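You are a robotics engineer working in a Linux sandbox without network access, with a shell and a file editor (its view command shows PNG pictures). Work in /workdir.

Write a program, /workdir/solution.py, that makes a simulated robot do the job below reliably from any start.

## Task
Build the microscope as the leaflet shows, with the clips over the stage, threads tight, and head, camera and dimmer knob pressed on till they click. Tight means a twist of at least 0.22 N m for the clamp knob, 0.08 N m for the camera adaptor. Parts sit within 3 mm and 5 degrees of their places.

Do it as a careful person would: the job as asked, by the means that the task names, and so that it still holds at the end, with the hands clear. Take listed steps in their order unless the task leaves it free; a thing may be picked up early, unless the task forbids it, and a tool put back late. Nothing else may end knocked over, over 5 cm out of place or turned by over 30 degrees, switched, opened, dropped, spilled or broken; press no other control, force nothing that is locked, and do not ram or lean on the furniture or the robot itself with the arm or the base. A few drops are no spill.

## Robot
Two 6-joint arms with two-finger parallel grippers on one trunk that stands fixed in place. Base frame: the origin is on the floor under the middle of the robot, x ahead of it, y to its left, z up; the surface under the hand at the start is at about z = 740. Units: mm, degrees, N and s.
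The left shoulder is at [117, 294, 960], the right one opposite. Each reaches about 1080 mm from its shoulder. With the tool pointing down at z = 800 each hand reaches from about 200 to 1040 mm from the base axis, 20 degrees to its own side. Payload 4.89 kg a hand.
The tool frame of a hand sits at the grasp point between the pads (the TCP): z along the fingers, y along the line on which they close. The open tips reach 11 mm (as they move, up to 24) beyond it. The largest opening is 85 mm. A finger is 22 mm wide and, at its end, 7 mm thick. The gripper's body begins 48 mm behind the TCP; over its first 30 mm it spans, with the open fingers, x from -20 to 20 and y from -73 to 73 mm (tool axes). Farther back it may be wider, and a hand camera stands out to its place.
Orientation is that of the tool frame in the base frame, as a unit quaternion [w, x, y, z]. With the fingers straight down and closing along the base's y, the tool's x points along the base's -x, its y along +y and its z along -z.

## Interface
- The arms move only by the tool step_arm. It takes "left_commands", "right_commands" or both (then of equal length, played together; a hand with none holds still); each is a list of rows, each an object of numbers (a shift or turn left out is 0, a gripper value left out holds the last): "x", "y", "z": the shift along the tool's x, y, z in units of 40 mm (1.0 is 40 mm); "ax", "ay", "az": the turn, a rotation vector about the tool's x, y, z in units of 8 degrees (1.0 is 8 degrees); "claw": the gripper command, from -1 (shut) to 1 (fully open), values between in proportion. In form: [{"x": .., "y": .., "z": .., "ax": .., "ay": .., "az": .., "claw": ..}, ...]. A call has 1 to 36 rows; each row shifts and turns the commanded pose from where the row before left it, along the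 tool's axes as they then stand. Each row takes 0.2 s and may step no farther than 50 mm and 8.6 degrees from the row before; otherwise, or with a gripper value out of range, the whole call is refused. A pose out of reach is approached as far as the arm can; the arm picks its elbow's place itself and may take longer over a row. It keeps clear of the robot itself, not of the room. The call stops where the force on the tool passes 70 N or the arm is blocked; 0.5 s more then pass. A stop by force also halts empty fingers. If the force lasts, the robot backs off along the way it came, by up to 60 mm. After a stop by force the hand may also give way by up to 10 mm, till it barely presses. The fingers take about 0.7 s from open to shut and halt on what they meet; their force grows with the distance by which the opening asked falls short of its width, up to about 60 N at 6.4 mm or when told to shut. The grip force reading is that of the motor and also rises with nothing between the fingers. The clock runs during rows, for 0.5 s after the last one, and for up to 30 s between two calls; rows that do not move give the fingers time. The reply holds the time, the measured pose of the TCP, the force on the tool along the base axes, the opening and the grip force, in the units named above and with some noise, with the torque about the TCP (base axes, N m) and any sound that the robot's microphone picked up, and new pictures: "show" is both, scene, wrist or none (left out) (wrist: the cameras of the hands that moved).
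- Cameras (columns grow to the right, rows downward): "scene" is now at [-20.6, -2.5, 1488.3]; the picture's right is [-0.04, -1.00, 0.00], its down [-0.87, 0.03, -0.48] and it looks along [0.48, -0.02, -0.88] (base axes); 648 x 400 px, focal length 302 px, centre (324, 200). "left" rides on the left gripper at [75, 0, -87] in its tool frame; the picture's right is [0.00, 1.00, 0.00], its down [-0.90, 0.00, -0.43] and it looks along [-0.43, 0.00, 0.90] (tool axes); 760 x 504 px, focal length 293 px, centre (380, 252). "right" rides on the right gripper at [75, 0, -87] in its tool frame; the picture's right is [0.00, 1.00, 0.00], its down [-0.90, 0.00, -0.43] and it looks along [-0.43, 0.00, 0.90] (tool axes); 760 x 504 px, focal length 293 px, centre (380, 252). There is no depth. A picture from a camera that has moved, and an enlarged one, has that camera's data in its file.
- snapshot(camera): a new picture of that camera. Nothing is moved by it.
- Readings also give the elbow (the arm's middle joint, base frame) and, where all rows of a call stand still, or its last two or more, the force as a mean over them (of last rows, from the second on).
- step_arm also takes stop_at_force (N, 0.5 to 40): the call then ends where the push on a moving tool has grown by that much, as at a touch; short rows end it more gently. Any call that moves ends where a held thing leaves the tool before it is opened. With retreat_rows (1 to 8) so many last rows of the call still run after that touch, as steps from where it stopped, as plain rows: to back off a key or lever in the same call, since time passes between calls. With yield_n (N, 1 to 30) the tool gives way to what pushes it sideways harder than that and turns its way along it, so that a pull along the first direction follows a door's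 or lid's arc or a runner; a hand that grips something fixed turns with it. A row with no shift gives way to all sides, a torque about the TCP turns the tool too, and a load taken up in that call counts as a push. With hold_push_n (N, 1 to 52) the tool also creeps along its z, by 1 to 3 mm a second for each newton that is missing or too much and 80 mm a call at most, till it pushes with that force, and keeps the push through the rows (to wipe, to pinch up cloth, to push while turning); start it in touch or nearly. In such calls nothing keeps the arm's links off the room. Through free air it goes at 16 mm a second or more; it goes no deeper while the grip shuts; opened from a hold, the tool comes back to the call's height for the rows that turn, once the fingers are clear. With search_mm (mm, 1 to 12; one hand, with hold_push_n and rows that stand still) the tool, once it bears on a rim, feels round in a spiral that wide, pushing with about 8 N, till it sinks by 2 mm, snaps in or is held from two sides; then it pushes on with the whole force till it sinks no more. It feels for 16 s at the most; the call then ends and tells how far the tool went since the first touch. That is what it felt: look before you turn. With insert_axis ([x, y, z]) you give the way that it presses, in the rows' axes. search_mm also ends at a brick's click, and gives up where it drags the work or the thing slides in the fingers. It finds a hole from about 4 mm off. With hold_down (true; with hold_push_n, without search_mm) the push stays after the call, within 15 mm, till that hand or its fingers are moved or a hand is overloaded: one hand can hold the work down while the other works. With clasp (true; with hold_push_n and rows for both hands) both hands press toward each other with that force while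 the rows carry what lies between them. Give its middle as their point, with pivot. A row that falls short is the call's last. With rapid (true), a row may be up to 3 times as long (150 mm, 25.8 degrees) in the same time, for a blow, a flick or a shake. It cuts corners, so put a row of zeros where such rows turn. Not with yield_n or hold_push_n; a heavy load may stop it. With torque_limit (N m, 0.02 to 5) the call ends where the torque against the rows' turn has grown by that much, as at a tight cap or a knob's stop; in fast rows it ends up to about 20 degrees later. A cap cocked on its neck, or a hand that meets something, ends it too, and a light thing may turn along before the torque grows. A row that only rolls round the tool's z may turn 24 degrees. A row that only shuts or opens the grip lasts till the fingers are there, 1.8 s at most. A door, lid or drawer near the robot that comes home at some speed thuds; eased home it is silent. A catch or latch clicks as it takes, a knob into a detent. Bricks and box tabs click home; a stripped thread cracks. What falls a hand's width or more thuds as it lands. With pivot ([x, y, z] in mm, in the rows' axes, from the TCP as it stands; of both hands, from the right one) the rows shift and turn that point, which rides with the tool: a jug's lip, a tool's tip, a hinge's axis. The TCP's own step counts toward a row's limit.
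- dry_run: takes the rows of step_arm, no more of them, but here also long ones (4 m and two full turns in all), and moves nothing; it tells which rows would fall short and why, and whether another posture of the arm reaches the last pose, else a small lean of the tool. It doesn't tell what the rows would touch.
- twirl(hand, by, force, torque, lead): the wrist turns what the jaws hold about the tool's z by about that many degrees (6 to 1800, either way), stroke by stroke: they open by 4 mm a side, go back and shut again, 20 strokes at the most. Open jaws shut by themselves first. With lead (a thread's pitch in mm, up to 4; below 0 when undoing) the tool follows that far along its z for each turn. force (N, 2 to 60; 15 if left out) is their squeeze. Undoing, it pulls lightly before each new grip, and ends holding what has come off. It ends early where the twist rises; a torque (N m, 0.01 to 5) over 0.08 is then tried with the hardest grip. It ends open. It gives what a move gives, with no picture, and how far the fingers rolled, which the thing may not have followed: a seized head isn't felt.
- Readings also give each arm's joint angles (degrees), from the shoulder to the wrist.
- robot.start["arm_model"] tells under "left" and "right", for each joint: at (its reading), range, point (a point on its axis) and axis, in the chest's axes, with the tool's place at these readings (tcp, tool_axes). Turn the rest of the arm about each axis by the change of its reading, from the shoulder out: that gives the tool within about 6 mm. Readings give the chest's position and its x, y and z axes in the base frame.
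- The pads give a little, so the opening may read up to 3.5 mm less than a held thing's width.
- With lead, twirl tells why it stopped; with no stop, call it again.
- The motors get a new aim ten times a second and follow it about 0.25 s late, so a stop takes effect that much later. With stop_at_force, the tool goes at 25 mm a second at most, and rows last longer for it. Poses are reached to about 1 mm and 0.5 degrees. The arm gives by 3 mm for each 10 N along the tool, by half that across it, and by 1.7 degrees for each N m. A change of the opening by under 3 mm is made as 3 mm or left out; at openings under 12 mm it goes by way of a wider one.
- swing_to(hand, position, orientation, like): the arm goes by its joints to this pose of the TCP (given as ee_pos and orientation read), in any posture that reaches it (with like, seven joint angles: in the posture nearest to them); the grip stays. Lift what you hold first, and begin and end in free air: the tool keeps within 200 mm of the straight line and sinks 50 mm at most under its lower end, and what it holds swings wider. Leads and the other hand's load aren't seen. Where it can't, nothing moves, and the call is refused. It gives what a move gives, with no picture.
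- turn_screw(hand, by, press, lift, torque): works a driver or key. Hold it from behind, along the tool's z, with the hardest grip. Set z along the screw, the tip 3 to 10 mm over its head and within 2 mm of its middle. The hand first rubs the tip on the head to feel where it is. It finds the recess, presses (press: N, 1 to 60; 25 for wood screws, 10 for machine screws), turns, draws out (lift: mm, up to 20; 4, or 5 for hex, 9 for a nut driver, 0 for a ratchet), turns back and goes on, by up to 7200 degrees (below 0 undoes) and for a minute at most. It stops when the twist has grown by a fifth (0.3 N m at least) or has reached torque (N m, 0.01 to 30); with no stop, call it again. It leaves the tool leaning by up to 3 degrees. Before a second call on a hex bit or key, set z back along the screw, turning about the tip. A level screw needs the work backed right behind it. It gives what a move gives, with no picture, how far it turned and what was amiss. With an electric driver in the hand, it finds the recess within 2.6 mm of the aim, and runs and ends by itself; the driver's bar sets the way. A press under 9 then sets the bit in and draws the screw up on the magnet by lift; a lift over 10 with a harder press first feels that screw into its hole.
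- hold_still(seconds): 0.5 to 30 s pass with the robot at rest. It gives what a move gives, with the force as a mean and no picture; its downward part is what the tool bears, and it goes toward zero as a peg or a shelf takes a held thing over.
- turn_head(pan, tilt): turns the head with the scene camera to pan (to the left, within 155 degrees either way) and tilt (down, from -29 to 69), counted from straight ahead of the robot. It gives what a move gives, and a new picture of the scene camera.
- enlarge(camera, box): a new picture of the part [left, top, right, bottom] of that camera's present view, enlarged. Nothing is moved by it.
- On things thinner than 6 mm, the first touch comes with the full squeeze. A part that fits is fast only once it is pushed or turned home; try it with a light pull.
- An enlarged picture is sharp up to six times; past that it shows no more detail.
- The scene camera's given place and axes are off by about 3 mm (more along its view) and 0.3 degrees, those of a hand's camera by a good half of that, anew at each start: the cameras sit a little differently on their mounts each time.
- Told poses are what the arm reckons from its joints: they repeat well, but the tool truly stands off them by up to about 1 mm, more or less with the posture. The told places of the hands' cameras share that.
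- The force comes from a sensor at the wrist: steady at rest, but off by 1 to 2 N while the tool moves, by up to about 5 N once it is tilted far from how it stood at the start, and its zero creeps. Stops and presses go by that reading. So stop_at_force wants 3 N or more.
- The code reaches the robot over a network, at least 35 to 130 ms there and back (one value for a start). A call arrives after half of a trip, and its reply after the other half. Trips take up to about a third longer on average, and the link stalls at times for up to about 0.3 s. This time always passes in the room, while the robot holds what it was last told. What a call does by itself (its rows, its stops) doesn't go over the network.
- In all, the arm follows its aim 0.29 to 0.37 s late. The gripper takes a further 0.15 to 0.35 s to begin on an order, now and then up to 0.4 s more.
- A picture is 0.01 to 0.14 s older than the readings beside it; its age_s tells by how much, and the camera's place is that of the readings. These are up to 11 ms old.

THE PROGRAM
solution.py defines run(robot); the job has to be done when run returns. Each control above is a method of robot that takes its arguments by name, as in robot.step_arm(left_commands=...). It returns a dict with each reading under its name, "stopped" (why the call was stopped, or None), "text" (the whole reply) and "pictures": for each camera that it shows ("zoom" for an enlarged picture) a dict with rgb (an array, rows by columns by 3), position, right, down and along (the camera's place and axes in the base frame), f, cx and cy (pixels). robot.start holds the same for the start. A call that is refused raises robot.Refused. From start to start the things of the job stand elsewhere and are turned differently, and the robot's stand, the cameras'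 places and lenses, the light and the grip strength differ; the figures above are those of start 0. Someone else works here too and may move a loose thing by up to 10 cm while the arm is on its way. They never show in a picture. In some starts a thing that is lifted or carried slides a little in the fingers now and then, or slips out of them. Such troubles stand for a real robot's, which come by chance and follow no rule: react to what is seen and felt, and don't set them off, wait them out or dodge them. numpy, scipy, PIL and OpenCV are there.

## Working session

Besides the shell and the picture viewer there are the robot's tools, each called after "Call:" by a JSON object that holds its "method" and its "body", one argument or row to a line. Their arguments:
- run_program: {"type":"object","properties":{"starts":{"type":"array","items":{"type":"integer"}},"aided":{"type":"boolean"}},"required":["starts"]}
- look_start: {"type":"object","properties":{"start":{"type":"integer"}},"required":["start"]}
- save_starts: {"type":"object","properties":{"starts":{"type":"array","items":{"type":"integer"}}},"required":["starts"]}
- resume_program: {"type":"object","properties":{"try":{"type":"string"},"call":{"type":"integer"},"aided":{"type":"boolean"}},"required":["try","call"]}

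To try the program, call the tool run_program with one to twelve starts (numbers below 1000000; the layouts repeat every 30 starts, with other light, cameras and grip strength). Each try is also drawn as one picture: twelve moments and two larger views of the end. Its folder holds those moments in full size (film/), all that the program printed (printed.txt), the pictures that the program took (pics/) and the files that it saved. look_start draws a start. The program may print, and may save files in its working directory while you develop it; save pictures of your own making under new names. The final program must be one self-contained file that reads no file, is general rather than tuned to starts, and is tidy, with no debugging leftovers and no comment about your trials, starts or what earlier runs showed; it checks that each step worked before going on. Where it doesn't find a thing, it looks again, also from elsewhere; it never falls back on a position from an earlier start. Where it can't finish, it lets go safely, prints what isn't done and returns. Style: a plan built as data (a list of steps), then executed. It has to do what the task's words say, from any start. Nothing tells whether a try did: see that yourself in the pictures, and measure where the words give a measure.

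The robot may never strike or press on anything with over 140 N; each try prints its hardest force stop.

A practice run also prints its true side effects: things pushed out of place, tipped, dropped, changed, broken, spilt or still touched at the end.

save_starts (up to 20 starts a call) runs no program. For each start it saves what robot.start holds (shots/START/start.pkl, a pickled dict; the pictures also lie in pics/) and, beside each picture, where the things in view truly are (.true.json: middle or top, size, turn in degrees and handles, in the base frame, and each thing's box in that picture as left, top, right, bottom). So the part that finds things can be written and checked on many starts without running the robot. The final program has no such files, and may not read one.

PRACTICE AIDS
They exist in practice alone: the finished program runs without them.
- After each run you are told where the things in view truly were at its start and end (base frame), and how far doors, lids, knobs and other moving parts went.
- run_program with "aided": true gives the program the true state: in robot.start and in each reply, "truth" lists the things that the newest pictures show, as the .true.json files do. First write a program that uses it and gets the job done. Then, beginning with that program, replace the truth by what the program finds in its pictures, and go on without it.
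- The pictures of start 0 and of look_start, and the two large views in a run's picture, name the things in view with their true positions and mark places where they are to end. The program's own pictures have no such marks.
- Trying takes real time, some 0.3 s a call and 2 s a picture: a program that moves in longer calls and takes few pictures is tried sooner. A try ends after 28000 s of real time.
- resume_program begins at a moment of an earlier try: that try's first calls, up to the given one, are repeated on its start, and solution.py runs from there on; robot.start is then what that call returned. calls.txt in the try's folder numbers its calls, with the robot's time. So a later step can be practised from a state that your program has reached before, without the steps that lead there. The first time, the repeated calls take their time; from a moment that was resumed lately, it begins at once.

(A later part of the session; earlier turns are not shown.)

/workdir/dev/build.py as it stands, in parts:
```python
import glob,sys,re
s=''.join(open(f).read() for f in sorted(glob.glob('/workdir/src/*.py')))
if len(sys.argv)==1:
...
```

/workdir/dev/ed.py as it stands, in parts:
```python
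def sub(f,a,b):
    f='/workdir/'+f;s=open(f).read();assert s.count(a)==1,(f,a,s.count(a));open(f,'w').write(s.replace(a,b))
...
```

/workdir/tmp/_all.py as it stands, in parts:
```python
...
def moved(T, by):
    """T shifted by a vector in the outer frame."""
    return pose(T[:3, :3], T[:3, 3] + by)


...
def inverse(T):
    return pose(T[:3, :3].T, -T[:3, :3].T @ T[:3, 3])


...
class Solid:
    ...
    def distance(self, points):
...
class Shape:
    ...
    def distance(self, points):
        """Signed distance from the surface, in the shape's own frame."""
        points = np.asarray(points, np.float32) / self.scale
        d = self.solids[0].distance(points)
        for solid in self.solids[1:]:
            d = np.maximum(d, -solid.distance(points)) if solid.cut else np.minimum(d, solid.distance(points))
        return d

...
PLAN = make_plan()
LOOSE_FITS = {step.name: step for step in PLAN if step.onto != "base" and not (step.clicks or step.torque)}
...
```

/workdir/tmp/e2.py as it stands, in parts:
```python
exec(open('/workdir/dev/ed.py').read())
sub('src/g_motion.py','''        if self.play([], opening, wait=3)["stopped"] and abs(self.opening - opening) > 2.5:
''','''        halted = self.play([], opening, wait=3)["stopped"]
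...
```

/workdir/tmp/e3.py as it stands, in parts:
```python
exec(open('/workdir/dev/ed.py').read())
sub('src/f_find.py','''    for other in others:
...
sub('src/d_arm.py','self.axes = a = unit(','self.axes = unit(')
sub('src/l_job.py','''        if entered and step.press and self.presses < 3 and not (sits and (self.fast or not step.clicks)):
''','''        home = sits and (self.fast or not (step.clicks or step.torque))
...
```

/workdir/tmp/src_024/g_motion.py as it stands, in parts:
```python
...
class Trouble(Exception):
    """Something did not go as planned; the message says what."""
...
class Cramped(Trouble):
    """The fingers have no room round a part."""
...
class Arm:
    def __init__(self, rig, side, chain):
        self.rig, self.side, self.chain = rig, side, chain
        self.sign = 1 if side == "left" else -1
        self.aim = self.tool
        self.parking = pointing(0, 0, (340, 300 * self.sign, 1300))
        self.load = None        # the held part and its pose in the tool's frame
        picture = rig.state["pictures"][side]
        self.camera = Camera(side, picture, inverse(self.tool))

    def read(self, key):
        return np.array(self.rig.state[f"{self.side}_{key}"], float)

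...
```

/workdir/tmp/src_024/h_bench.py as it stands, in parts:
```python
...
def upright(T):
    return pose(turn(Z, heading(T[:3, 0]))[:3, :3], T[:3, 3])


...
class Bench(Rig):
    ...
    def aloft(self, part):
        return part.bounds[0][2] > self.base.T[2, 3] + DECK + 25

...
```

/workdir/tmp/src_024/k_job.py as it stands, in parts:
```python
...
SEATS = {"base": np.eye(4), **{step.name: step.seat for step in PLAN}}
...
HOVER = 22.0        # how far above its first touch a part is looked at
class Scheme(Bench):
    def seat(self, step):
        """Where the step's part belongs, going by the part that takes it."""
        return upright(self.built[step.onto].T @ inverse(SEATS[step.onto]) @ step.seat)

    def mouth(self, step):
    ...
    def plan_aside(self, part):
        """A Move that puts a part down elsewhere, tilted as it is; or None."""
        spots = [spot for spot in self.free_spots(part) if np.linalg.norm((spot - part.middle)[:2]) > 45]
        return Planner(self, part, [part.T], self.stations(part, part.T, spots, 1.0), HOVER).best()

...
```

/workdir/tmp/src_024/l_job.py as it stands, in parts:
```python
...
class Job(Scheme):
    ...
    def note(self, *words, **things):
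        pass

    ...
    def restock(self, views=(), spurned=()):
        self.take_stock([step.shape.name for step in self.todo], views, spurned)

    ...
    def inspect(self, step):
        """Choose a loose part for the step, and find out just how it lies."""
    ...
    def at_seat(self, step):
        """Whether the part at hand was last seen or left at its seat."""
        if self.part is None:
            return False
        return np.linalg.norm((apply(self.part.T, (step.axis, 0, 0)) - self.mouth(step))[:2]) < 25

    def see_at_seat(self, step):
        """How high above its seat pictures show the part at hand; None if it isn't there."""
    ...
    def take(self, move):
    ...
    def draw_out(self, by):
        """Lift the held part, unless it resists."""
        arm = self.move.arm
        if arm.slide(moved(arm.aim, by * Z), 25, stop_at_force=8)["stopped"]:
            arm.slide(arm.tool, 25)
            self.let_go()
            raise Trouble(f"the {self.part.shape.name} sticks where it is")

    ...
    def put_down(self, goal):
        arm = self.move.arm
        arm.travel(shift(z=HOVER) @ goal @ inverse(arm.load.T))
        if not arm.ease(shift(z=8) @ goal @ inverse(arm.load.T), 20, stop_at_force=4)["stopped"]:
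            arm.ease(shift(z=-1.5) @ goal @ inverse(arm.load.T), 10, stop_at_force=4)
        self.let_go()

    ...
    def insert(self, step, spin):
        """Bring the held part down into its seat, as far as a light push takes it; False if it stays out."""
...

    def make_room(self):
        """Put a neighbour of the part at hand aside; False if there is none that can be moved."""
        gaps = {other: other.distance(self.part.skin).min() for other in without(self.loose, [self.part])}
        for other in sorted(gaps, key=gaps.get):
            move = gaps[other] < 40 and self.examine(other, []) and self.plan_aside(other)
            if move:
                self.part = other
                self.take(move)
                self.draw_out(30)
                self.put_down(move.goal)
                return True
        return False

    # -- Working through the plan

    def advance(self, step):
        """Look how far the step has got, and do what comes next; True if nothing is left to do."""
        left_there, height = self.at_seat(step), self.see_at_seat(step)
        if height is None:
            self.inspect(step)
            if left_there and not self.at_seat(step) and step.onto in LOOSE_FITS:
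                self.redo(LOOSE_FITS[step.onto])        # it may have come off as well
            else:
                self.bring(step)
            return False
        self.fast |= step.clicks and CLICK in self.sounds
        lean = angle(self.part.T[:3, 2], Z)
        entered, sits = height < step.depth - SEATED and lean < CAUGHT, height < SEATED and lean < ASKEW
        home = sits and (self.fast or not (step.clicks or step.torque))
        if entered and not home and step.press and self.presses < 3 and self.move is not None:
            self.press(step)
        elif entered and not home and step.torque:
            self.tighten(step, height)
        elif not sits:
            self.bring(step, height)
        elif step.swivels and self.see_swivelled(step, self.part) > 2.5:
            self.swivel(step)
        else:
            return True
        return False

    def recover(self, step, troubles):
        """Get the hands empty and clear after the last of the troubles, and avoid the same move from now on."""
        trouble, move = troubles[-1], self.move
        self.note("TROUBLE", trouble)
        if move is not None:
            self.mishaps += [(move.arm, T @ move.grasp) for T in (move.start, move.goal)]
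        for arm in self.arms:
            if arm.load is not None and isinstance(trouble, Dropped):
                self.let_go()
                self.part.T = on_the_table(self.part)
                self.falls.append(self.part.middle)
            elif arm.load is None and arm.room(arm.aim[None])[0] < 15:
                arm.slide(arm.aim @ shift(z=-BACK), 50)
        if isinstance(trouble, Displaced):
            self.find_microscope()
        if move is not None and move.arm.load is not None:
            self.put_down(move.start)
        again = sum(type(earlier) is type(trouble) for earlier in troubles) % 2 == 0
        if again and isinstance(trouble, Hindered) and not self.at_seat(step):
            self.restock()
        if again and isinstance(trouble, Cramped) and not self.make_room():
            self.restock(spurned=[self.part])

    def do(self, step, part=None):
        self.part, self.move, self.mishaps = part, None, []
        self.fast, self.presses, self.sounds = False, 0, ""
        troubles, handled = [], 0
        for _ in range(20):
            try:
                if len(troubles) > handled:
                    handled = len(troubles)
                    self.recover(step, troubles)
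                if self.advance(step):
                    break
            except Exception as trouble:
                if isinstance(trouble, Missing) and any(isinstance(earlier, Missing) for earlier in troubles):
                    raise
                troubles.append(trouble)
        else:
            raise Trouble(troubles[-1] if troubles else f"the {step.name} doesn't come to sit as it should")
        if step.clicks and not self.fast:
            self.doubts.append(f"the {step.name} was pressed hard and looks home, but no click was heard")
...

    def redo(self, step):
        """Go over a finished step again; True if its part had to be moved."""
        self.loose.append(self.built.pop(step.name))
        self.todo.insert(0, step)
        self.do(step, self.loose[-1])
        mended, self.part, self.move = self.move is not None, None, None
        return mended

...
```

View /workdir/tmp/a.png

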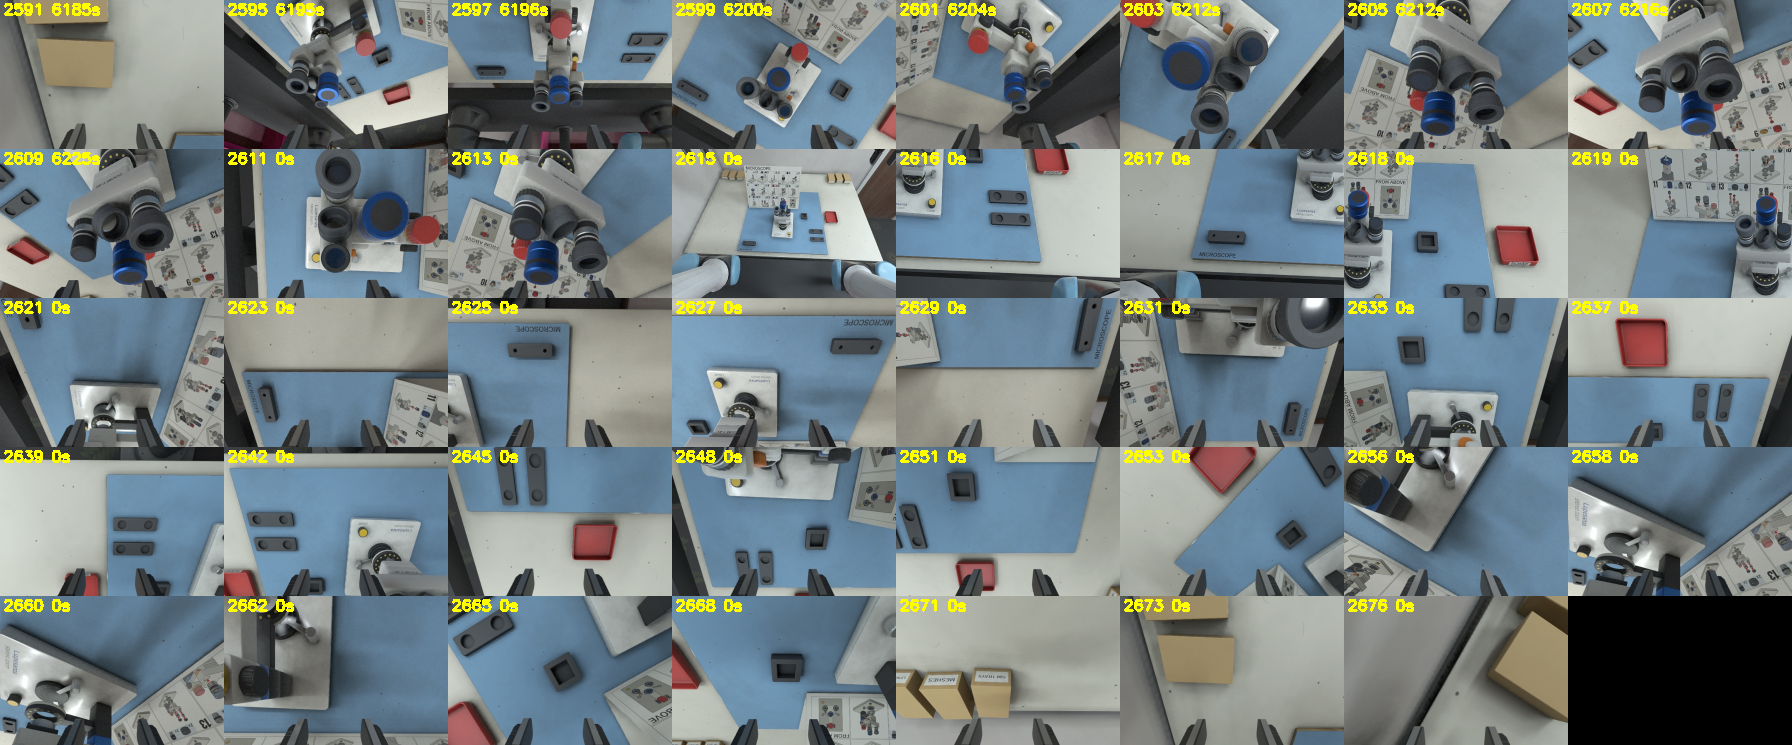

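```bash
cd /workdir && cp -r src tmp/src_025 && grep -n "stand\b" src/*.py | cut -c1-170; cat > tmp/e1.py <<'E'
exec(open('/workdir/dev/ed.py').read())
L='src/l_job.py'
sub('src/k_job.py','''        return upright(self.built[step.onto].T @ inverse(SEATS[step.onto]) @ step.seat)
''','''        onto = step.onto if step.onto in self.built else "base"
        return upright(self.built[onto].T @ inverse(SEATS[onto]) @ step.seat)
''')
sub(L,'''    def make_room(self):
''','''    def put_aside(self, move, rise=30.0):
        self.take(move)
        self.draw_out(rise)
        self.put_down(move.goal)

    def make_room(self):
''')
sub(L,'''                self.part = other
                self.take(move)
                self.draw_out(30)
                self.put_down(move.goal)
                return True
        return False
''','''                self.part = other
                self.put_aside(move)
                return True
        return False

    def in_the_way(self, step):
        """The next step to undo if the part at hand has fallen between loose fits; else None."""
        done = [earlier for earlier in reversed(PLAN) if earlier.name in self.built]
        fits = list(itertools.takewhile(lambda earlier: earlier.name in LOOSE_FITS, done))
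        near = any(self.built[fit.name].distance(self.part.skin).min() < 20 for fit in fits)
        return fits[0] if near and self.aloft(self.part) and not self.at_seat(step) else None
''')
sub(L,'''    def advance(self, step):
        """Look how far the step has got, and do what comes next; True if nothing is left to do."""
''','''    def take_off(self, step):
        """Look where the part at hand is, and put it aside if it is up on the microscope; True if it isn't."""
        if self.see_at_seat(step) is None:
            self.inspect(step)
        if not self.aloft(self.part):
            return True
        move = self.plan_aside(self.part)
        if move is None:
            raise Cramped(f"there is no room to take the {step.name} off")
        self.put_aside(move, step.depth + HOVER)
        return False

    def advance(self, step):
        """Look how far the step has got, and do what comes next; True if nothing is left to do."""
        if self.todo[0] is not step:        # steps have been undone to get at its part
            if self.take_off(step):
                while self.todo[0] is not step:
                    self.do(self.todo[0])
                self.begin(None)
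            return False
''')
sub(L,'''        if again and isinstance(trouble, Cramped) and not self.make_room():
            self.restock(spurned=[self.part])

    def do(self, step, part=None):
        self.part, self.move, self.mishaps = part, None, []
        self.fast, self.presses, self.sounds = False, 0, ""
        troubles, handled = [], 0
        for _ in range(20):
            try:
                if len(troubles) > handled:
                    handled = len(troubles)
                    self.recover(step, troubles)
                if self.advance(step):
                    break
            except Exception as trouble:
                if isinstance(trouble, Missing) and any(isinstance(earlier, Missing) for earlier in troubles):
                    raise
                troubles.append(trouble)
        else:
            raise Trouble(troubles[-1] if troubles else f"the {step.name} doesn't come to sit as it should")
        if step.clicks''','''        if isinstance(trouble, Cramped) and self.in_the_way(step):
            self.undo(self.in_the_way(step))
        elif again and isinstance(trouble, Cramped) and not self.make_room():
            self.restock(spurned=[self.part])

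    def begin(self, part):
        self.part, self.move, self.mishaps = part, None, []
        self.fast, self.presses, self.sounds = False, 0, ""

    def persist(self, step, part, action):
        """Repeat an action on a step's part, and recover from what goes wrong, till it has nothing left to do."""
        self.begin(part)
        troubles, handled = [], 0
        for _ in range(24):
            try:
                if len(troubles) > handled:
                    handled = len(troubles)
                    self.recover(step, troubles)
                if action(step):
                    return
            except Exception as trouble:
                if isinstance(trouble, Missing) and any(isinstance(earlier, Missing) for earlier in troubles):
                    raise
                troubles.append(trouble)
        raise Trouble(troubles[-1] if troubles else f"the {step.name} doesn't come to sit as it should")

    def do(self, step, part=None):
        self.persist(step, part, self.advance)
        if step.clicks''')
sub(L,'''    def redo(self, step):
        """Go over a finished step again; True if its part had to be moved."""
        self.loose.append(self.built.pop(step.name))
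        self.todo.insert(0, step)
        self.do(step, self.loose[-1])
''','''    def reopen(self, step):
        """Put a finished step back on the list, and give its part."""
        self.loose.append(self.built.pop(step.name))
        self.todo.insert(0, step)
        return self.loose[-1]

    def undo(self, step):
        """Take a finished step's part off again, then return to the part at hand."""
        part = self.part
        self.note("undo", step.name)
        self.persist(step, self.reopen(step), self.take_off)
        self.begin(part)

    def redo(self, step):
        """Go over a finished step again; True if its part had to be moved."""
        self.do(step, self.reopen(step))
''')
sub('src/g_motion.py','(340, 300 * self.sign, 1300)','(340, 300 * self.sign, 1400)')
E
python tmp/e1.py && python - <<'E'
import re,glob
for f in glob.glob('/workdir/src/*.py'):
    s=open(f).read();t=re.sub(r'\b(self|rig|bench)\.stand\b',r'\1.bounds',s)
    print(f,len(re.findall(r'\b(self|rig|bench)\.stand\b',s))) if t!=s else 0
E
grep -n "ON_THE_MAT\|def _furnish" -A1 src/h_bench.py
```

```text
src/d_arm.py:18:STAND = Shape("stand", [block((330, 1100), -223, -163, OTHER), block((200, 200), -163, 640, OTHER, at=shift(-150))],
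src/f_find.py:419:        """Improve each pose by small chance steps; poses that float or stand on their heads count less."""
src/g_motion.py:125:                clearance(balls[:, moving], self.chain.ball_radii[moving] + 10, [*other, *self.rig.stand], far),
src/g_motion.py:135:            opening, bodies = self.opening if opening is None else opening, [*self.rig.bodies, *self.rig.stand]
src/g_motion.py:277:        self.stand = [Body(STAND, chest)]
src/i_grasp.py:113:        self.things = [*without(others, self.floor), *bench.stand]
src/k_job.py:43:        """The best Move from one of the starts to the seat, or else to an upright stand on the mat."""
/workdir/src/g_motion.py 3
/workdir/src/i_grasp.py 1
9:ON_THE_MAT = {"table": shift(115), "leaflet": shift(79, 90, 10), "wall": shift(-100, 670)}
10-FITTINGS = ("clip rack", "tube rack", "eyepiece rack", "head rack", "scrap tray")
--
74:    def _furnish(self, mat):
75:        self.furniture = [Body(KIT["mat"], mat), *(Body(KIT[name], mat @ T) for name, T in ON_THE_MAT.items())]
76-
--
200:        if len(self.furniture) == 1 + len(ON_THE_MAT):
201-            self._settle_furniture(views)
```

```bash
cd /workdir && ls && wc -l src/*.py && cat tmp/cfg.json && grep -n "self.stand\|\.stand\b" src/*.py
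```

```text
dev
pics
runs
shots
solution.py
src
start0
tile.py
tmp
   119 src/a_geo.py
   346 src/b_shape.py
   102 src/c_kit.py
   143 src/d_arm.py
   214 src/e_view.py
   509 src/f_find.py
   309 src/g_motion.py
   338 src/h_bench.py
   208 src/i_grasp.py
    54 src/j_plan.py
    95 src/k_job.py
   582 src/l_job.py
  3019 total
{"bail":3600,"troubles":16}
src/b_shape.py:225:        rests = np.concatenate([np.eye(4)[None][:self.stands], self.rests])
src/g_motion.py:125:                clearance(balls[:, moving], self.chain.ball_radii[moving] + 10, [*other, *self.rig.stand], far),
src/g_motion.py:135:            opening, bodies = self.opening if opening is None else opening, [*self.rig.bodies, *self.rig.stand]
src/g_motion.py:277:        self.stand = [Body(STAND, chest)]
src/i_grasp.py:113:        self.things = [*without(others, self.floor), *bench.stand]
```

```bash
cd /workdir && cat src/l_job.py
```

```text
# ---------------------------------------------------------------------------
# Doing the steps
# ---------------------------------------------------------------------------

SEATED = 2.3        # a part that is no higher than this above its seat sits in it,
ASKEW = 3.0         # unless it leans by more than this;
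CAUGHT = 10.0       # one that leans by more than this has to come out again
PITCH = 1.25
CLICK = "snap"      # what the microphone calls it


def span_for(shape):
    return float(np.clip(2.2 * shape.radius + 50, 100, 200))


def leaning_fit(shape, level_pose, caught_pose, views, screens, pivot):
    """The best fit of a part that leans a little, or much because one side has caught; leaning counts against it."""
    fits = [fit_edges(shape, turned(T, turn(bearing(side), tilt), pivot), views, screens, reach, prior, pivot=pivot)
            for T, tilt, sides, reach, prior in ((level_pose, 4, 4, 3.0, slack((0.7, 0.7, 1.5), (2.0, 2.0, 1.5))),
                                                 (caught_pose, 16, 6, 4.0, slack((1.5, 1.5, 2.0), (6.0, 6.0, 1.5))))
            for side in range(0, 360, 360 // sides)]
    for fit in fits:
        fit.support -= 0.005 * max(angle(fit.T[:3, 2], Z) - 4, 0)
    return max(fits, key=lambda fit: fit.support)


def on_the_table(part):
    """Where to look first for a part that has fallen."""
    return moved(part.T, (TABLE_TOP + 20 - part.middle[2]) * Z)


class Job(Scheme):
    def __init__(self, robot):
        super().__init__(robot)
        self.todo = list(PLAN)
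        self.part = self.move = None        # the part at hand, and how it is being moved
        self.fast = False                   # it has been pressed home, or its thread is tight
        self.presses = 0
        self.falls = []                     # where parts have fallen
        self.doubts = []

    def note(self, *words, **things):
        pass

    # -- Looking

    def restock(self, views=(), spurned=()):
        self.take_stock([step.shape.name for step in self.todo], views, spurned)

    def examine(self, part, views):
        """Add close pictures of a loose part to the views till they show just how it lies; False if they don't."""
        for count in (3, 2):
            views += self.look_round(part.middle, count, 150 + part.shape.radius, span_for(part.shape) + 50,
                                     eyes=[view.eye for view in views], part=part)
            seen = bool(views) and self.recognise(part, views)
            self.note("inspect", seen, views=views, bodies=[part])
            if seen:
                return True
        return False

    def inspect(self, step):
        """Choose a loose part for the step, and find out just how it lies."""
        for attempt in range(6):
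            parts = [part for part in self.loose if part.shape is step.shape]
            if self.part not in parts:
                self.part = min(parts, key=lambda part: np.linalg.norm(part.middle - self.mouth(step)), default=None)
            views = []
            if self.part is not None and self.examine(self.part, views):
                return
            if self.part is not None and attempt % 2 == 0 and self.seek(self.part):
                continue
            if self.part is None:
                self.part = Body(step.shape, self.base.T)
                self.loose.append(self.part)
            if attempt > 3 or not self.seek_aloft(self.part):
                self.restock(views)
        raise Missing(f"no {step.shape.name} is to be seen")

    def sight(self, arm, part, point):
        """Close pictures of a part at the microscope, which is first put where the arm's camera shows it."""
        views, span = [], span_for(part.shape) + 10
        for looker in [looker for looker in (arm, arm.other) if not looker.parked and looker.faces(point)]:
            close = looker.look(point, span + 10 * len(views))
            if views:
                views.append(self.line_up(close, [part], point))
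                continue
            wide = looker.look((point + self.base.middle) / 2, 330)
            fit = self.track([wide], [part], self.base.middle, math.inf, 10.0, level(5, 2))
            if fit.support < FAINT and fit.count > 30:
                raise Displaced("the microscope is no longer where it was")
            self.track([close], [part], point, 50, 4.0, level(1.2, 0.5))
            views.append(close)
        return views

    def see_load(self, arm, views):
        """Find how the part lies between the fingers; it may have slid."""
        held, tool, hold = arm.held, arm.tool, self.move.hold
        shape, screens, spin = held.shape, self.screens_for(held), np.eye(4)
        if hold.soft:
            shape = shape.squashed((arm.opening + 0.3) / hold.width)
            spin = inverse(held.T) @ frame(held.T[:3, 2], tool[:3, 1], held.T[:3, 3])
        pinch = apply(tool, (0, 0, tip_reach(arm.opening) - 5))
        down = -unit(Z - tool[2, 1] * tool[:3, 1])
        across = np.cross(down, tool[:3, 1])
        slides = np.array([moved(turned(held.T, turn(tool[:3, 1], tip), pinch), sunk * down + aside * across)
                           for tip in range(-24, 25, 6) for aside in range(-4, 5, 2) for sunk in range(-6, 19, 2)])
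        search = Search(views, self.tops())
        search.assume(self.bodies)
        slides = [*slides[np.argsort(-search.marks(held.shape, slides)[0])[:5]],
                  *(moved(held.T, sunk * down) for sunk in range(0, 21, 4))]
        shifts = np.array((1.0, 0.3 if hold.soft else 0.7, 1.2))
        roll = 3.0 if hold.across == ALL_ROUND and not hold.soft else 0.7
        kept = fit_edges(shape, held.T @ spin, views, screens, 3.0, slack(shifts, (0.5, 0.8, roll), tool))
        fits = [fit_edges(shape, T @ spin, views, screens, 3.0, slack(1.7 * shifts, (0.7, 3.0, roll), tool))
                for T in slides]
        slid = max(fits, key=lambda fit: fit.support)
        fit = slid if slid.support > (1.2 if len(views) > 1 else 1.6) * kept.support else kept
        self.note("load", [round(f.support, 2) for f in (kept, *fits)], fit.count, apply(fit.T, shape.middle) - held.middle, tool[:3, :3].T @ rotvec(fit.T @ inverse(held.T @ spin)), views=views, bodies=[Body(shape, fit.T), *screens], prior=held)
        if fit.support < 0.13 and fit.count > 60:
            raise Trouble(f"the {shape.name} doesn't show between the fingers")
        arm.load.T = inverse(tool) @ fit.T @ inverse(spin)

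    def at_seat(self, step):
        """Whether the part at hand was last seen or left at its seat."""
        if self.part is None:
            return False
        return np.linalg.norm((apply(self.part.T, (step.axis, 0, 0)) - self.mouth(step))[:2]) < 25

    def see_at_seat(self, step):
        """How high above its seat pictures show the part at hand; None if it isn't there."""
        if not self.at_seat(step):
            return None
        part, shape, joint = self.part, step.shape, (step.axis, 0, 0)
        arm = self.nearest_arm(part.middle) if self.move is None else self.move.arm
        for attempt in range(3):
            spin = turn(Z, heading(part.T[:3, 0]) - heading(self.seat(step)[:3, 0]))
            if (attempt or self.move is None) and not self.look_round(
                    apply(self.seat(step), shape.middle), 1, 170 + shape.radius, 300, arm,
                    [(arm.tool @ arm.camera.seat)[:3, 3]], part):
                break
            views = self.sight(arm, part, apply(self.seat(step) @ spin, shape.middle))
            if not views:
                continue
            seat = self.seat(step)
            seat = seat @ spin if step.swivels else min(shape.copies(seat), key=lambda T: gap(T, part.T)[1])
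            screens, pivot = self.screens_for(Body(shape, seat), part), apply(seat, joint)
            fits = [fit_edges(shape, shift(z=height) @ seat, views, screens, 3.0,
                              slack((0.5, 0.5, 1.5), (0.7, 0.7, 5.0 if step.swivels else 1.5)), pivot=pivot)
                    for height in np.linspace(0, step.depth, 2 + min(int(step.depth / 5), 6))]
            fit = max(fits, key=lambda fit: fit.support * (1.15 if fit is fits[0] else 1.0))
            leaning = leaning_fit(shape, fit.T, shift(z=min(step.depth / 2, 4)) @ seat, views, screens, pivot)
            self.note("check", [round(f.support, 2) for f in fits], fit.count, apply(fit.T, joint) - pivot, rotvec(fit.T @ inverse(seat)), "lean", leaning.support, angle(leaning.T[:3, 2], Z), views=views, bodies=[Body(shape, fit.T), *screens])
            if leaning.support > max(1.2 * fit.support, 0.3) and fit.count > 40 and angle(leaning.T[:3, 2], Z) > ASKEW:
                part.T = leaning.T
            elif fit.support > 0.22 and fit.count > 40:
                yaw = turn(Z, heading(fit.T[:3, 0]) - heading(seat[:3, 0]))
                part.T = shift(z=apply(fit.T, joint)[2] - pivot[2]) @ turned(seat, yaw, pivot)
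            else:
                continue
            search = Search(views, self.tops())
            search.assume(self.others(part))
            height = apply(part.T, joint)[2] - pivot[2]
            self.note("colours", search.rate(part).merit, height)
            if height > -SEATED and search.rate(part).merit > Search.BELIED:
                return height
        part.T = on_the_table(part)
        return None

    def see_swivelled(self, step, part):
        """By how many degrees a part that sits in its hole points off its place; its far end tells."""
        shape, screens, views = part.shape, self.screens_for(part), []
        far_end = np.linalg.norm(shape.edges[:, :2], axis=1) > shape.radius / 3
        for _ in range(3):
            views += [self.line_up(view, [part], part.middle) for view in self.look_round(
                part.middle, 2, 200, 170, eyes=[view.eye for view in views], part=part)]
            if not views:
                break
            seat, search = self.seat(step), Search(views, self.tops())
            search.assume(self.others(part))
            spins = np.array([seat @ turn(Z, yaw) for yaw in range(0, 360, 3)])
            marks = search.marks(shape, spins)[0]
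            peaks = np.flatnonzero(marks == ndimage.maximum_filter1d(marks, 9, mode="wrap"))
            fits = [fit_edges(shape, T, views, screens, 3.0, slack(0.5, (0.3, 0.3, 5.0)), pivot=seat[:3, 3]).T
                    for T in (part.T, *spins[peaks[np.argsort(-marks[peaks])[:3]]])]
            supports = [support_for(Body(shape, T), views, screens, far_end) for T in fits]
            by = wrap(heading(fits[np.argmax(supports)][:3, 0]) - heading(seat[:3, 0]))
            self.note("review", np.round(supports, 2), by, views=views, bodies=[Body(shape, seat @ turn(Z, by))])
            if max(supports) > 0.28:
                part.T = seat @ turn(Z, by)
                return abs(by)
        raise Trouble(f"it doesn't show which way the {step.name} points")

    # -- Handling

    def take(self, move):
        arm, part, shape = move.arm, self.part, self.part.shape
        self.move = move
        self.note("move", move=move)
        arm.other.park()
        arm.travel(part.T @ move.grasp @ shift(z=-BACK), move.opening)
        view = arm.look(part.middle, span_for(shape))
        fit = fit_edges(shape, part.T, [view], self.screens_for(part), 2.5, slack(0.6, 0.7))
        self.note("hover", fit.support, fit.T[:3, 3] - part.T[:3, 3], gap(fit.T, part.T)[1], views=[view], bodies=[Body(shape, fit.T)])
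        if fit.support < (0.12 if self.mishaps else 0.17) and fit.count > 40:
            raise Trouble(f"the {shape.name} is no longer where it was")
        part.T = fit.T
        grasp = part.T @ move.grasp
        arm.ease(grasp @ shift(z=-28), 50)
        arm.ease(grasp, stop_at_force=8)
        if gap(arm.tool, grasp)[0] > 2.5:
            raise Hindered(f"the fingers met something on their way to the {shape.name}")
        width = arm.grip(move.hold.closed)
        self.note("grip", width, move.hold.width, arm.read("gripper_force"), arm.read("force"))
        if not move.hold.fits(width, arm.read("gripper_force")):
            arm.grip(move.opening)
            raise Trouble(f"the fingers did not close on the {shape.name} as expected")
        self.loose.remove(part)
        arm.load = Body(shape, inverse(arm.tool) @ part.T)
        arm.load.T[1, 3] -= apply(arm.load.T @ move.hold.at, (0, 0, (move.hold.low + move.hold.high) / 2))[1]

    def draw_out(self, by):
        """Lift the held part, unless it resists."""
        arm = self.move.arm
        if arm.slide(moved(arm.aim, by * Z), 25, stop_at_force=8)["stopped"]:
            arm.slide(arm.tool, 25)
            self.let_go()
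            raise Trouble(f"the {self.part.shape.name} sticks where it is")

    def let_go(self):
        """Open the fingers as far as there is room, and draw back; the part counts as loose again."""
        arm, hold = self.move.arm, self.move.hold
        self.part.T, arm.load = arm.held.T, None
        self.loose.append(self.part)
        way = between(arm.aim, arm.aim @ shift(z=-BACK), np.linspace(0, 1, 5))
        narrow, wide = (hand_room(way, hold.opened(more), self.bodies, far=3.0).min() for more in (NARROW, WIDE))
        arm.grip(hold.opened(WIDE if wide > narrow - 0.2 else NARROW))
        arm.slide(arm.aim @ shift(z=-BACK), 60)

    def put_down(self, goal):
        arm = self.move.arm
        arm.travel(shift(z=HOVER) @ goal @ inverse(arm.load.T))
        if not arm.ease(shift(z=8) @ goal @ inverse(arm.load.T), 20, stop_at_force=4)["stopped"]:
            arm.ease(shift(z=-1.5) @ goal @ inverse(arm.load.T), 10, stop_at_force=4)
        self.let_go()

    def carry(self, goal):
        """Bring the load to a pose; it stays low, and rises beside the microscope, far from the table's edges."""
        arm = self.move.arm
        start, load = arm.aim, arm.held.middle
        spots = apply(self.base.T, [(x, y, 0) for x in (10, 50, 90) for y in (120, 150, 190, -120, -150, -190)])
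        if goal[2, 3] > start[2, 3] + 70 and np.linalg.norm((spots - load)[:, :2], axis=1).min() > 40:
            stops = np.array([moved(start, (*(spot - load)[:2], rise)) for spot in spots for rise in (0, 25, 50)])
            way, rest = (np.linalg.norm((stops - T)[:, :2, 3], axis=1) for T in (start, goal))
            self.go_to_best(arm, stops[way < way.min() + 120], (way + rest + 2 * stops[:, 2, 3])[way < way.min() + 120])
        arm.travel(goal)

    def insert(self, step, spin):
        """Bring the held part down into its seat, as far as a light push takes it; False if it stays out."""
        arm = self.move.arm

        def tool_at(height):
            return shift(z=height) @ self.seat(step) @ spin @ inverse(arm.load.T)

        def height():
            return float(apply(arm.held.T, (step.axis, 0, 0))[2] - self.seat(step)[2, 3])

        self.carry(tool_at(step.depth + HOVER))
        held, mouth = arm.held, self.mouth(step)
        stops = [tool_at(0) @ turn(Z, yaw) for yaw in range(0, 360, 60 if step.torque else 360)]
        marks = np.concatenate([held.skin[::len(held.shape.skin) // 16], np.tile(mouth + 3 * Z, (6, 1))])
        self.watch(arm, marks, [*stops, tool_at(0) @ shift(z=-BACK - 30)])
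        views = self.sight(arm, held, (mouth + held.middle) / 2)
        if views:
            self.see_load(arm, views)
        if not arm.ease(tool_at(step.depth + 6), 25, stop_at_force=5)["stopped"]:
            arm.ease(tool_at(max(step.depth - 18, -1)), 10, stop_at_force=5)
        self.note("touch", height(), step.depth, arm.read("force"))
        if self.move.hold.soft and height() < step.depth:       # it springs round as it starts on, which is felt too
            arm.ease(tool_at(-1), 10, stop_at_force=5)
            self.note("on", height(), arm.read("force"), arm.opening)
        entered = max(step.depth - SEATED, step.depth / 2)
        enough = entered if step.clicks or step.torque else min(entered, SEATED)
        for width in (0, 3, 6) if height() < entered else (3, 6):
            if width:
                arm.play([], wait=3, hold_push_n=10, search_mm=width, insert_axis=[float(v) for v in -arm.tool[2, :3]])
                self.note("searched", height(), arm.read("force"))
            if height() < entered and not step.torque:
                arm.slide(moved(arm.aim, -(height() + 8) * Z), 25 if height() > 20 else 10, stop_at_force=14)
                self.note("down", height(), arm.read("force"))
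            if height() < enough:
                return True
        arm.slide(moved(arm.aim, (step.depth + HOVER - height()) * Z), 30)
        return False

    def screw(self, step):
        """Turn the held part till the twist at the wrist is half as much again as its thread needs."""
        arm = self.move.arm
        for _ in range(3):
            reply = self.call("twirl", hand=arm.side, by=1260, force=25, torque=1.5 * step.torque, lead=PITCH)
            arm.aim = arm.tool
            self.note("twirl", arm.held.T[2, 3] - self.seat(step)[2, 3], arm.read("moment"))
            self.fast = "rose to the torque" in reply["text"]
            if self.fast or "hold nothing" in reply["text"]:
                break

    def press(self, step):
        """Press the part home with the finger tips: a soft one lightly on its rim, others till they click."""
        opening, force, speeds, beyond = (0, 40, (8, 16, 25), 20) if step.clicks else (24, 5, (5,), self.presses - 0.4)
        arm, top = self.move.arm, apply(self.seat(step), (0, 0, step.press))
        above = frame(-Z, (self.move.goal @ self.move.grasp)[:3, 1], top + (step.depth + 4 + tip_reach(opening)) * Z)
        arm.travel(moved(above, 25 * Z))
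        arm.grip(opening)
        self.presses += 1
        for speed in speeds:
            arm.ease(above, 40)
            arm.ease(moved(above, -(step.depth + 4 + beyond) * Z), speed, stop_at_force=force)
            self.note("pressed", arm.tool[2, 3] - tip_reach(opening) - top[2], self.sounds, arm.read("force"))
            if CLICK in self.sounds:
                break
        arm.slide(moved(above, 15 * Z), 50)
        arm.grip(WIDEST)

    def take_at_seat(self, step):
        for slant in sorted({min(step.slant, 15), step.slant}):
            move = Planner(self, self.part, [self.part.T], step.shape.copies(self.seat(step)), 2.0, slant).best()
            if move is not None:
                return self.take(move)
        raise Trouble(f"there is no room to turn the {step.name}")

    def tighten(self, step, height):
        """Take a threaded part anew and screw it on; if it has bound too high, it is first turned back."""
        self.take_at_seat(step)
        if self.fast and height > SEATED:
            turns = max(step.depth - height, 1) / PITCH
            self.call("twirl", hand=self.move.arm.side, by=-360 * turns, force=25, lead=-PITCH)
        self.screw(step)
        self.let_go()

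    def swivel(self, step):
        """Turn a part in its hole till it points as it should."""
        self.take_at_seat(step)
        self.draw_out(2.5)
        arm, seat = self.move.arm, self.seat(step)
        by = wrap(heading(seat[:3, 0]) - heading(arm.held.T[:3, 0]))
        arcs = [np.array([turned(arm.aim, turn(Z, yaw), seat[:3, 3])
                          for yaw in np.linspace(0, way, 2 + int(abs(way) / 6))])
                for way in (by, by - math.copysign(360, by))]
        rooms = [np.minimum(hand_room(arc, arm.opening, self.bodies), arm.elbow_room(arc, self.bodies)) for arc in arcs]
        costs = [np.abs(np.diff(arm.joints(arc), axis=0)).sum() + 1e3 * (room < 0).sum()
                 for arc, room in zip(arcs, rooms)]
        arm.play(arcs[np.argmin(costs)][1:])
        arm.slide(moved(arm.aim, -8 * Z), 10, stop_at_force=8)
        self.let_go()

    def bring(self, step, height=None):
        """Take the part at hand (from so high in its seat) and put it in, or else down where it can be taken better."""
        move, seat = self.plan_move(step, self.part), self.seat(step)
        self.take(move)
        self.draw_out(30 if height is None else step.depth + HOVER - height)
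        self.fast, self.presses, self.sounds = False, 0, ""
        if gap(move.goal, seat)[0] > 1:
            self.put_down(move.goal)
            return
        if not any(self.insert(step, inverse(seat) @ move.goal) for _ in range(2)):
            raise Trouble(f"the {step.name} would not go in")
        if step.torque:
            self.screw(step)
        self.let_go()

    def put_aside(self, move, rise=30.0):
        self.take(move)
        self.draw_out(rise)
        self.put_down(move.goal)

    def make_room(self):
        """Put a neighbour of the part at hand aside; False if there is none that can be moved."""
        gaps = {other: other.distance(self.part.skin).min() for other in without(self.loose, [self.part])}
        for other in sorted(gaps, key=gaps.get):
            move = gaps[other] < 40 and self.examine(other, []) and self.plan_aside(other)
            if move:
                self.part = other
                self.put_aside(move)
                return True
        return False

    def in_the_way(self, step):
        """The next step to undo if the part at hand has fallen between loose fits; else None."""
        done = [earlier for earlier in reversed(PLAN) if earlier.name in self.built]
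        fits = list(itertools.takewhile(lambda earlier: earlier.name in LOOSE_FITS, done))
        near = any(self.built[fit.name].distance(self.part.skin).min() < 20 for fit in fits)
        return fits[0] if near and self.aloft(self.part) and not self.at_seat(step) else None

    # -- Working through the plan

    def take_off(self, step):
        """Look where the part at hand is, and put it aside if it is up on the microscope; True if it isn't."""
        if self.see_at_seat(step) is None:
            self.inspect(step)
        if not self.aloft(self.part):
            return True
        move = self.plan_aside(self.part)
        if move is None:
            raise Cramped(f"there is no room to take the {step.name} off")
        self.put_aside(move, step.depth + HOVER)
        return False

    def advance(self, step):
        """Look how far the step has got, and do what comes next; True if nothing is left to do."""
        if self.todo[0] is not step:        # steps have been undone to get at its part
            if self.take_off(step):
                while self.todo[0] is not step:
                    self.do(self.todo[0])
                self.begin(None)
            return False
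        left_there, height = self.at_seat(step), self.see_at_seat(step)
        if height is None:
            self.inspect(step)
            if left_there and not self.at_seat(step) and step.onto in LOOSE_FITS:
                self.redo(LOOSE_FITS[step.onto])        # it may have come off as well
            else:
                self.bring(step)
            return False
        self.fast |= step.clicks and CLICK in self.sounds
        lean = angle(self.part.T[:3, 2], Z)
        entered, sits = height < step.depth - SEATED and lean < CAUGHT, height < SEATED and lean < ASKEW
        home = sits and (self.fast or not (step.clicks or step.torque))
        if entered and not home and step.press and self.presses < 3 and self.move is not None:
            self.press(step)
        elif entered and not home and step.torque:
            self.tighten(step, height)
        elif not sits:
            self.bring(step, height)
        elif step.swivels and self.see_swivelled(step, self.part) > 2.5:
            self.swivel(step)
        else:
            return True
        return False

    def recover(self, step, troubles):
        """Get the hands empty and clear after the last of the troubles, and avoid the same move from now on."""
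        trouble, move = troubles[-1], self.move
        self.note("TROUBLE", trouble)
        if move is not None:
            self.mishaps += [(move.arm, T @ move.grasp) for T in (move.start, move.goal)]
        for arm in self.arms:
            if arm.load is not None and isinstance(trouble, Dropped):
                self.let_go()
                self.part.T = on_the_table(self.part)
                self.falls.append(self.part.middle)
            elif arm.load is None and arm.room(arm.aim[None])[0] < 15:
                arm.slide(arm.aim @ shift(z=-BACK), 50)
        if isinstance(trouble, Displaced):
            self.find_microscope()
        if move is not None and move.arm.load is not None:
            self.put_down(move.start)
        again = sum(type(earlier) is type(trouble) for earlier in troubles) % 2 == 0
        if again and isinstance(trouble, Hindered) and not self.at_seat(step):
            self.restock()
        if isinstance(trouble, Cramped) and self.in_the_way(step):
            self.undo(self.in_the_way(step))
        elif again and isinstance(trouble, Cramped) and not self.make_room():
            self.restock(spurned=[self.part])

    def begin(self, part):
        self.part, self.move, self.mishaps = part, None, []
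        self.fast, self.presses, self.sounds = False, 0, ""

    def persist(self, step, part, action):
        """Repeat an action on a step's part, and recover from what goes wrong, till it has nothing left to do."""
        self.begin(part)
        troubles, handled = [], 0
        for _ in range(24):
            try:
                if len(troubles) > handled:
                    handled = len(troubles)
                    self.recover(step, troubles)
                if action(step):
                    return
            except Exception as trouble:
                if isinstance(trouble, Missing) and any(isinstance(earlier, Missing) for earlier in troubles):
                    raise
                troubles.append(trouble)
        raise Trouble(troubles[-1] if troubles else f"the {step.name} doesn't come to sit as it should")

    def do(self, step, part=None):
        self.persist(step, part, self.advance)
        if step.clicks and not self.fast:
            self.doubts.append(f"the {step.name} was pressed hard and looks home, but no click was heard")
        self.part.T[2, 3] = self.seat(step)[2, 3]
        self.loose.remove(self.part)
        self.built[step.name] = self.part
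        self.todo.remove(step)

    def reopen(self, step):
        """Put a finished step back on the list, and give its part."""
        self.loose.append(self.built.pop(step.name))
        self.todo.insert(0, step)
        return self.loose[-1]

    def undo(self, step):
        """Take a finished step's part off again, then return to the part at hand."""
        part = self.part
        self.note("undo", step.name)
        self.persist(step, self.reopen(step), self.take_off)
        self.begin(part)

    def redo(self, step):
        """Go over a finished step again; True if its part had to be moved."""
        self.do(step, self.reopen(step))
        mended, self.part, self.move = self.move is not None, None, None
        return mended

    def prepare(self):
        for attempt in range(3):
            try:
                self.find_base()
                self.calibrate()
                self.restock()
                return
            except Trouble as trouble:
                self.note("prepare", trouble)
                if attempt == 2:
                    raise

    def turn_back(self, step):
        """Turn a part back if it has been knocked round; True if it was."""
        part = self.built[step.name]
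        try:
            return self.see_swivelled(step, part) > 3.5 and self.redo(step)
        except Trouble as trouble:
            self.withdraw()
            self.doubts.append(f"the {step.name} may have been knocked round, and {trouble}")
            self.built[step.name], self.loose, self.todo = part, without(self.loose, [part]), without(self.todo, [step])
            return False

    def review(self):
        """Mend the loose fits that a fall may have upset, and at the end all of them; True if any needed it."""
        falls, anywhere = self.falls, self.thuds > len(self.falls) or not self.todo
        self.falls, self.thuds = [], 0
        done = [step for step in PLAN if step.name in self.built]
        exposed = [step for step in done if not any(later.onto == step.name for later in done) and (
            anywhere or any(np.linalg.norm((fall - self.mouth(step))[:2]) < 150 for fall in falls))]
        return any([self.turn_back(step) if step.swivels else step.name in LOOSE_FITS and self.redo(step)
                    for step in exposed])

    def work(self):
        while self.todo:
            self.do(self.todo[0])
            for _ in range(3):
                if not self.review():
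                    break

    def withdraw(self):
        """Leave nothing in the hands, and the hands clear of the bench."""
        for arm in self.arms:
            with suppress(Trouble):
                if arm.load is not None:
                    self.put_down(self.move.start)
            with suppress(Trouble):
                if arm.load is not None:
                    arm.slide(moved(arm.aim, (TABLE_TOP - arm.held.bounds[0][2]) * Z), 25, stop_at_force=4)
                    self.let_go()
        for arm in self.arms:
            with suppress(Trouble):
                arm.park()


def run(robot):
    job = Job(robot)
    try:
        job.prepare()
        job.work()
    except Exception as trouble:
        job.note("TROUBLE", trouble)
        print(f"Stopped: {trouble}. Not done: {', '.join(step.name for step in job.todo)}.")
    else:
        print("The microscope is built.")
    job.withdraw()
    for doubt in job.doubts:
        print(f"Not certain: {doubt}.")
```

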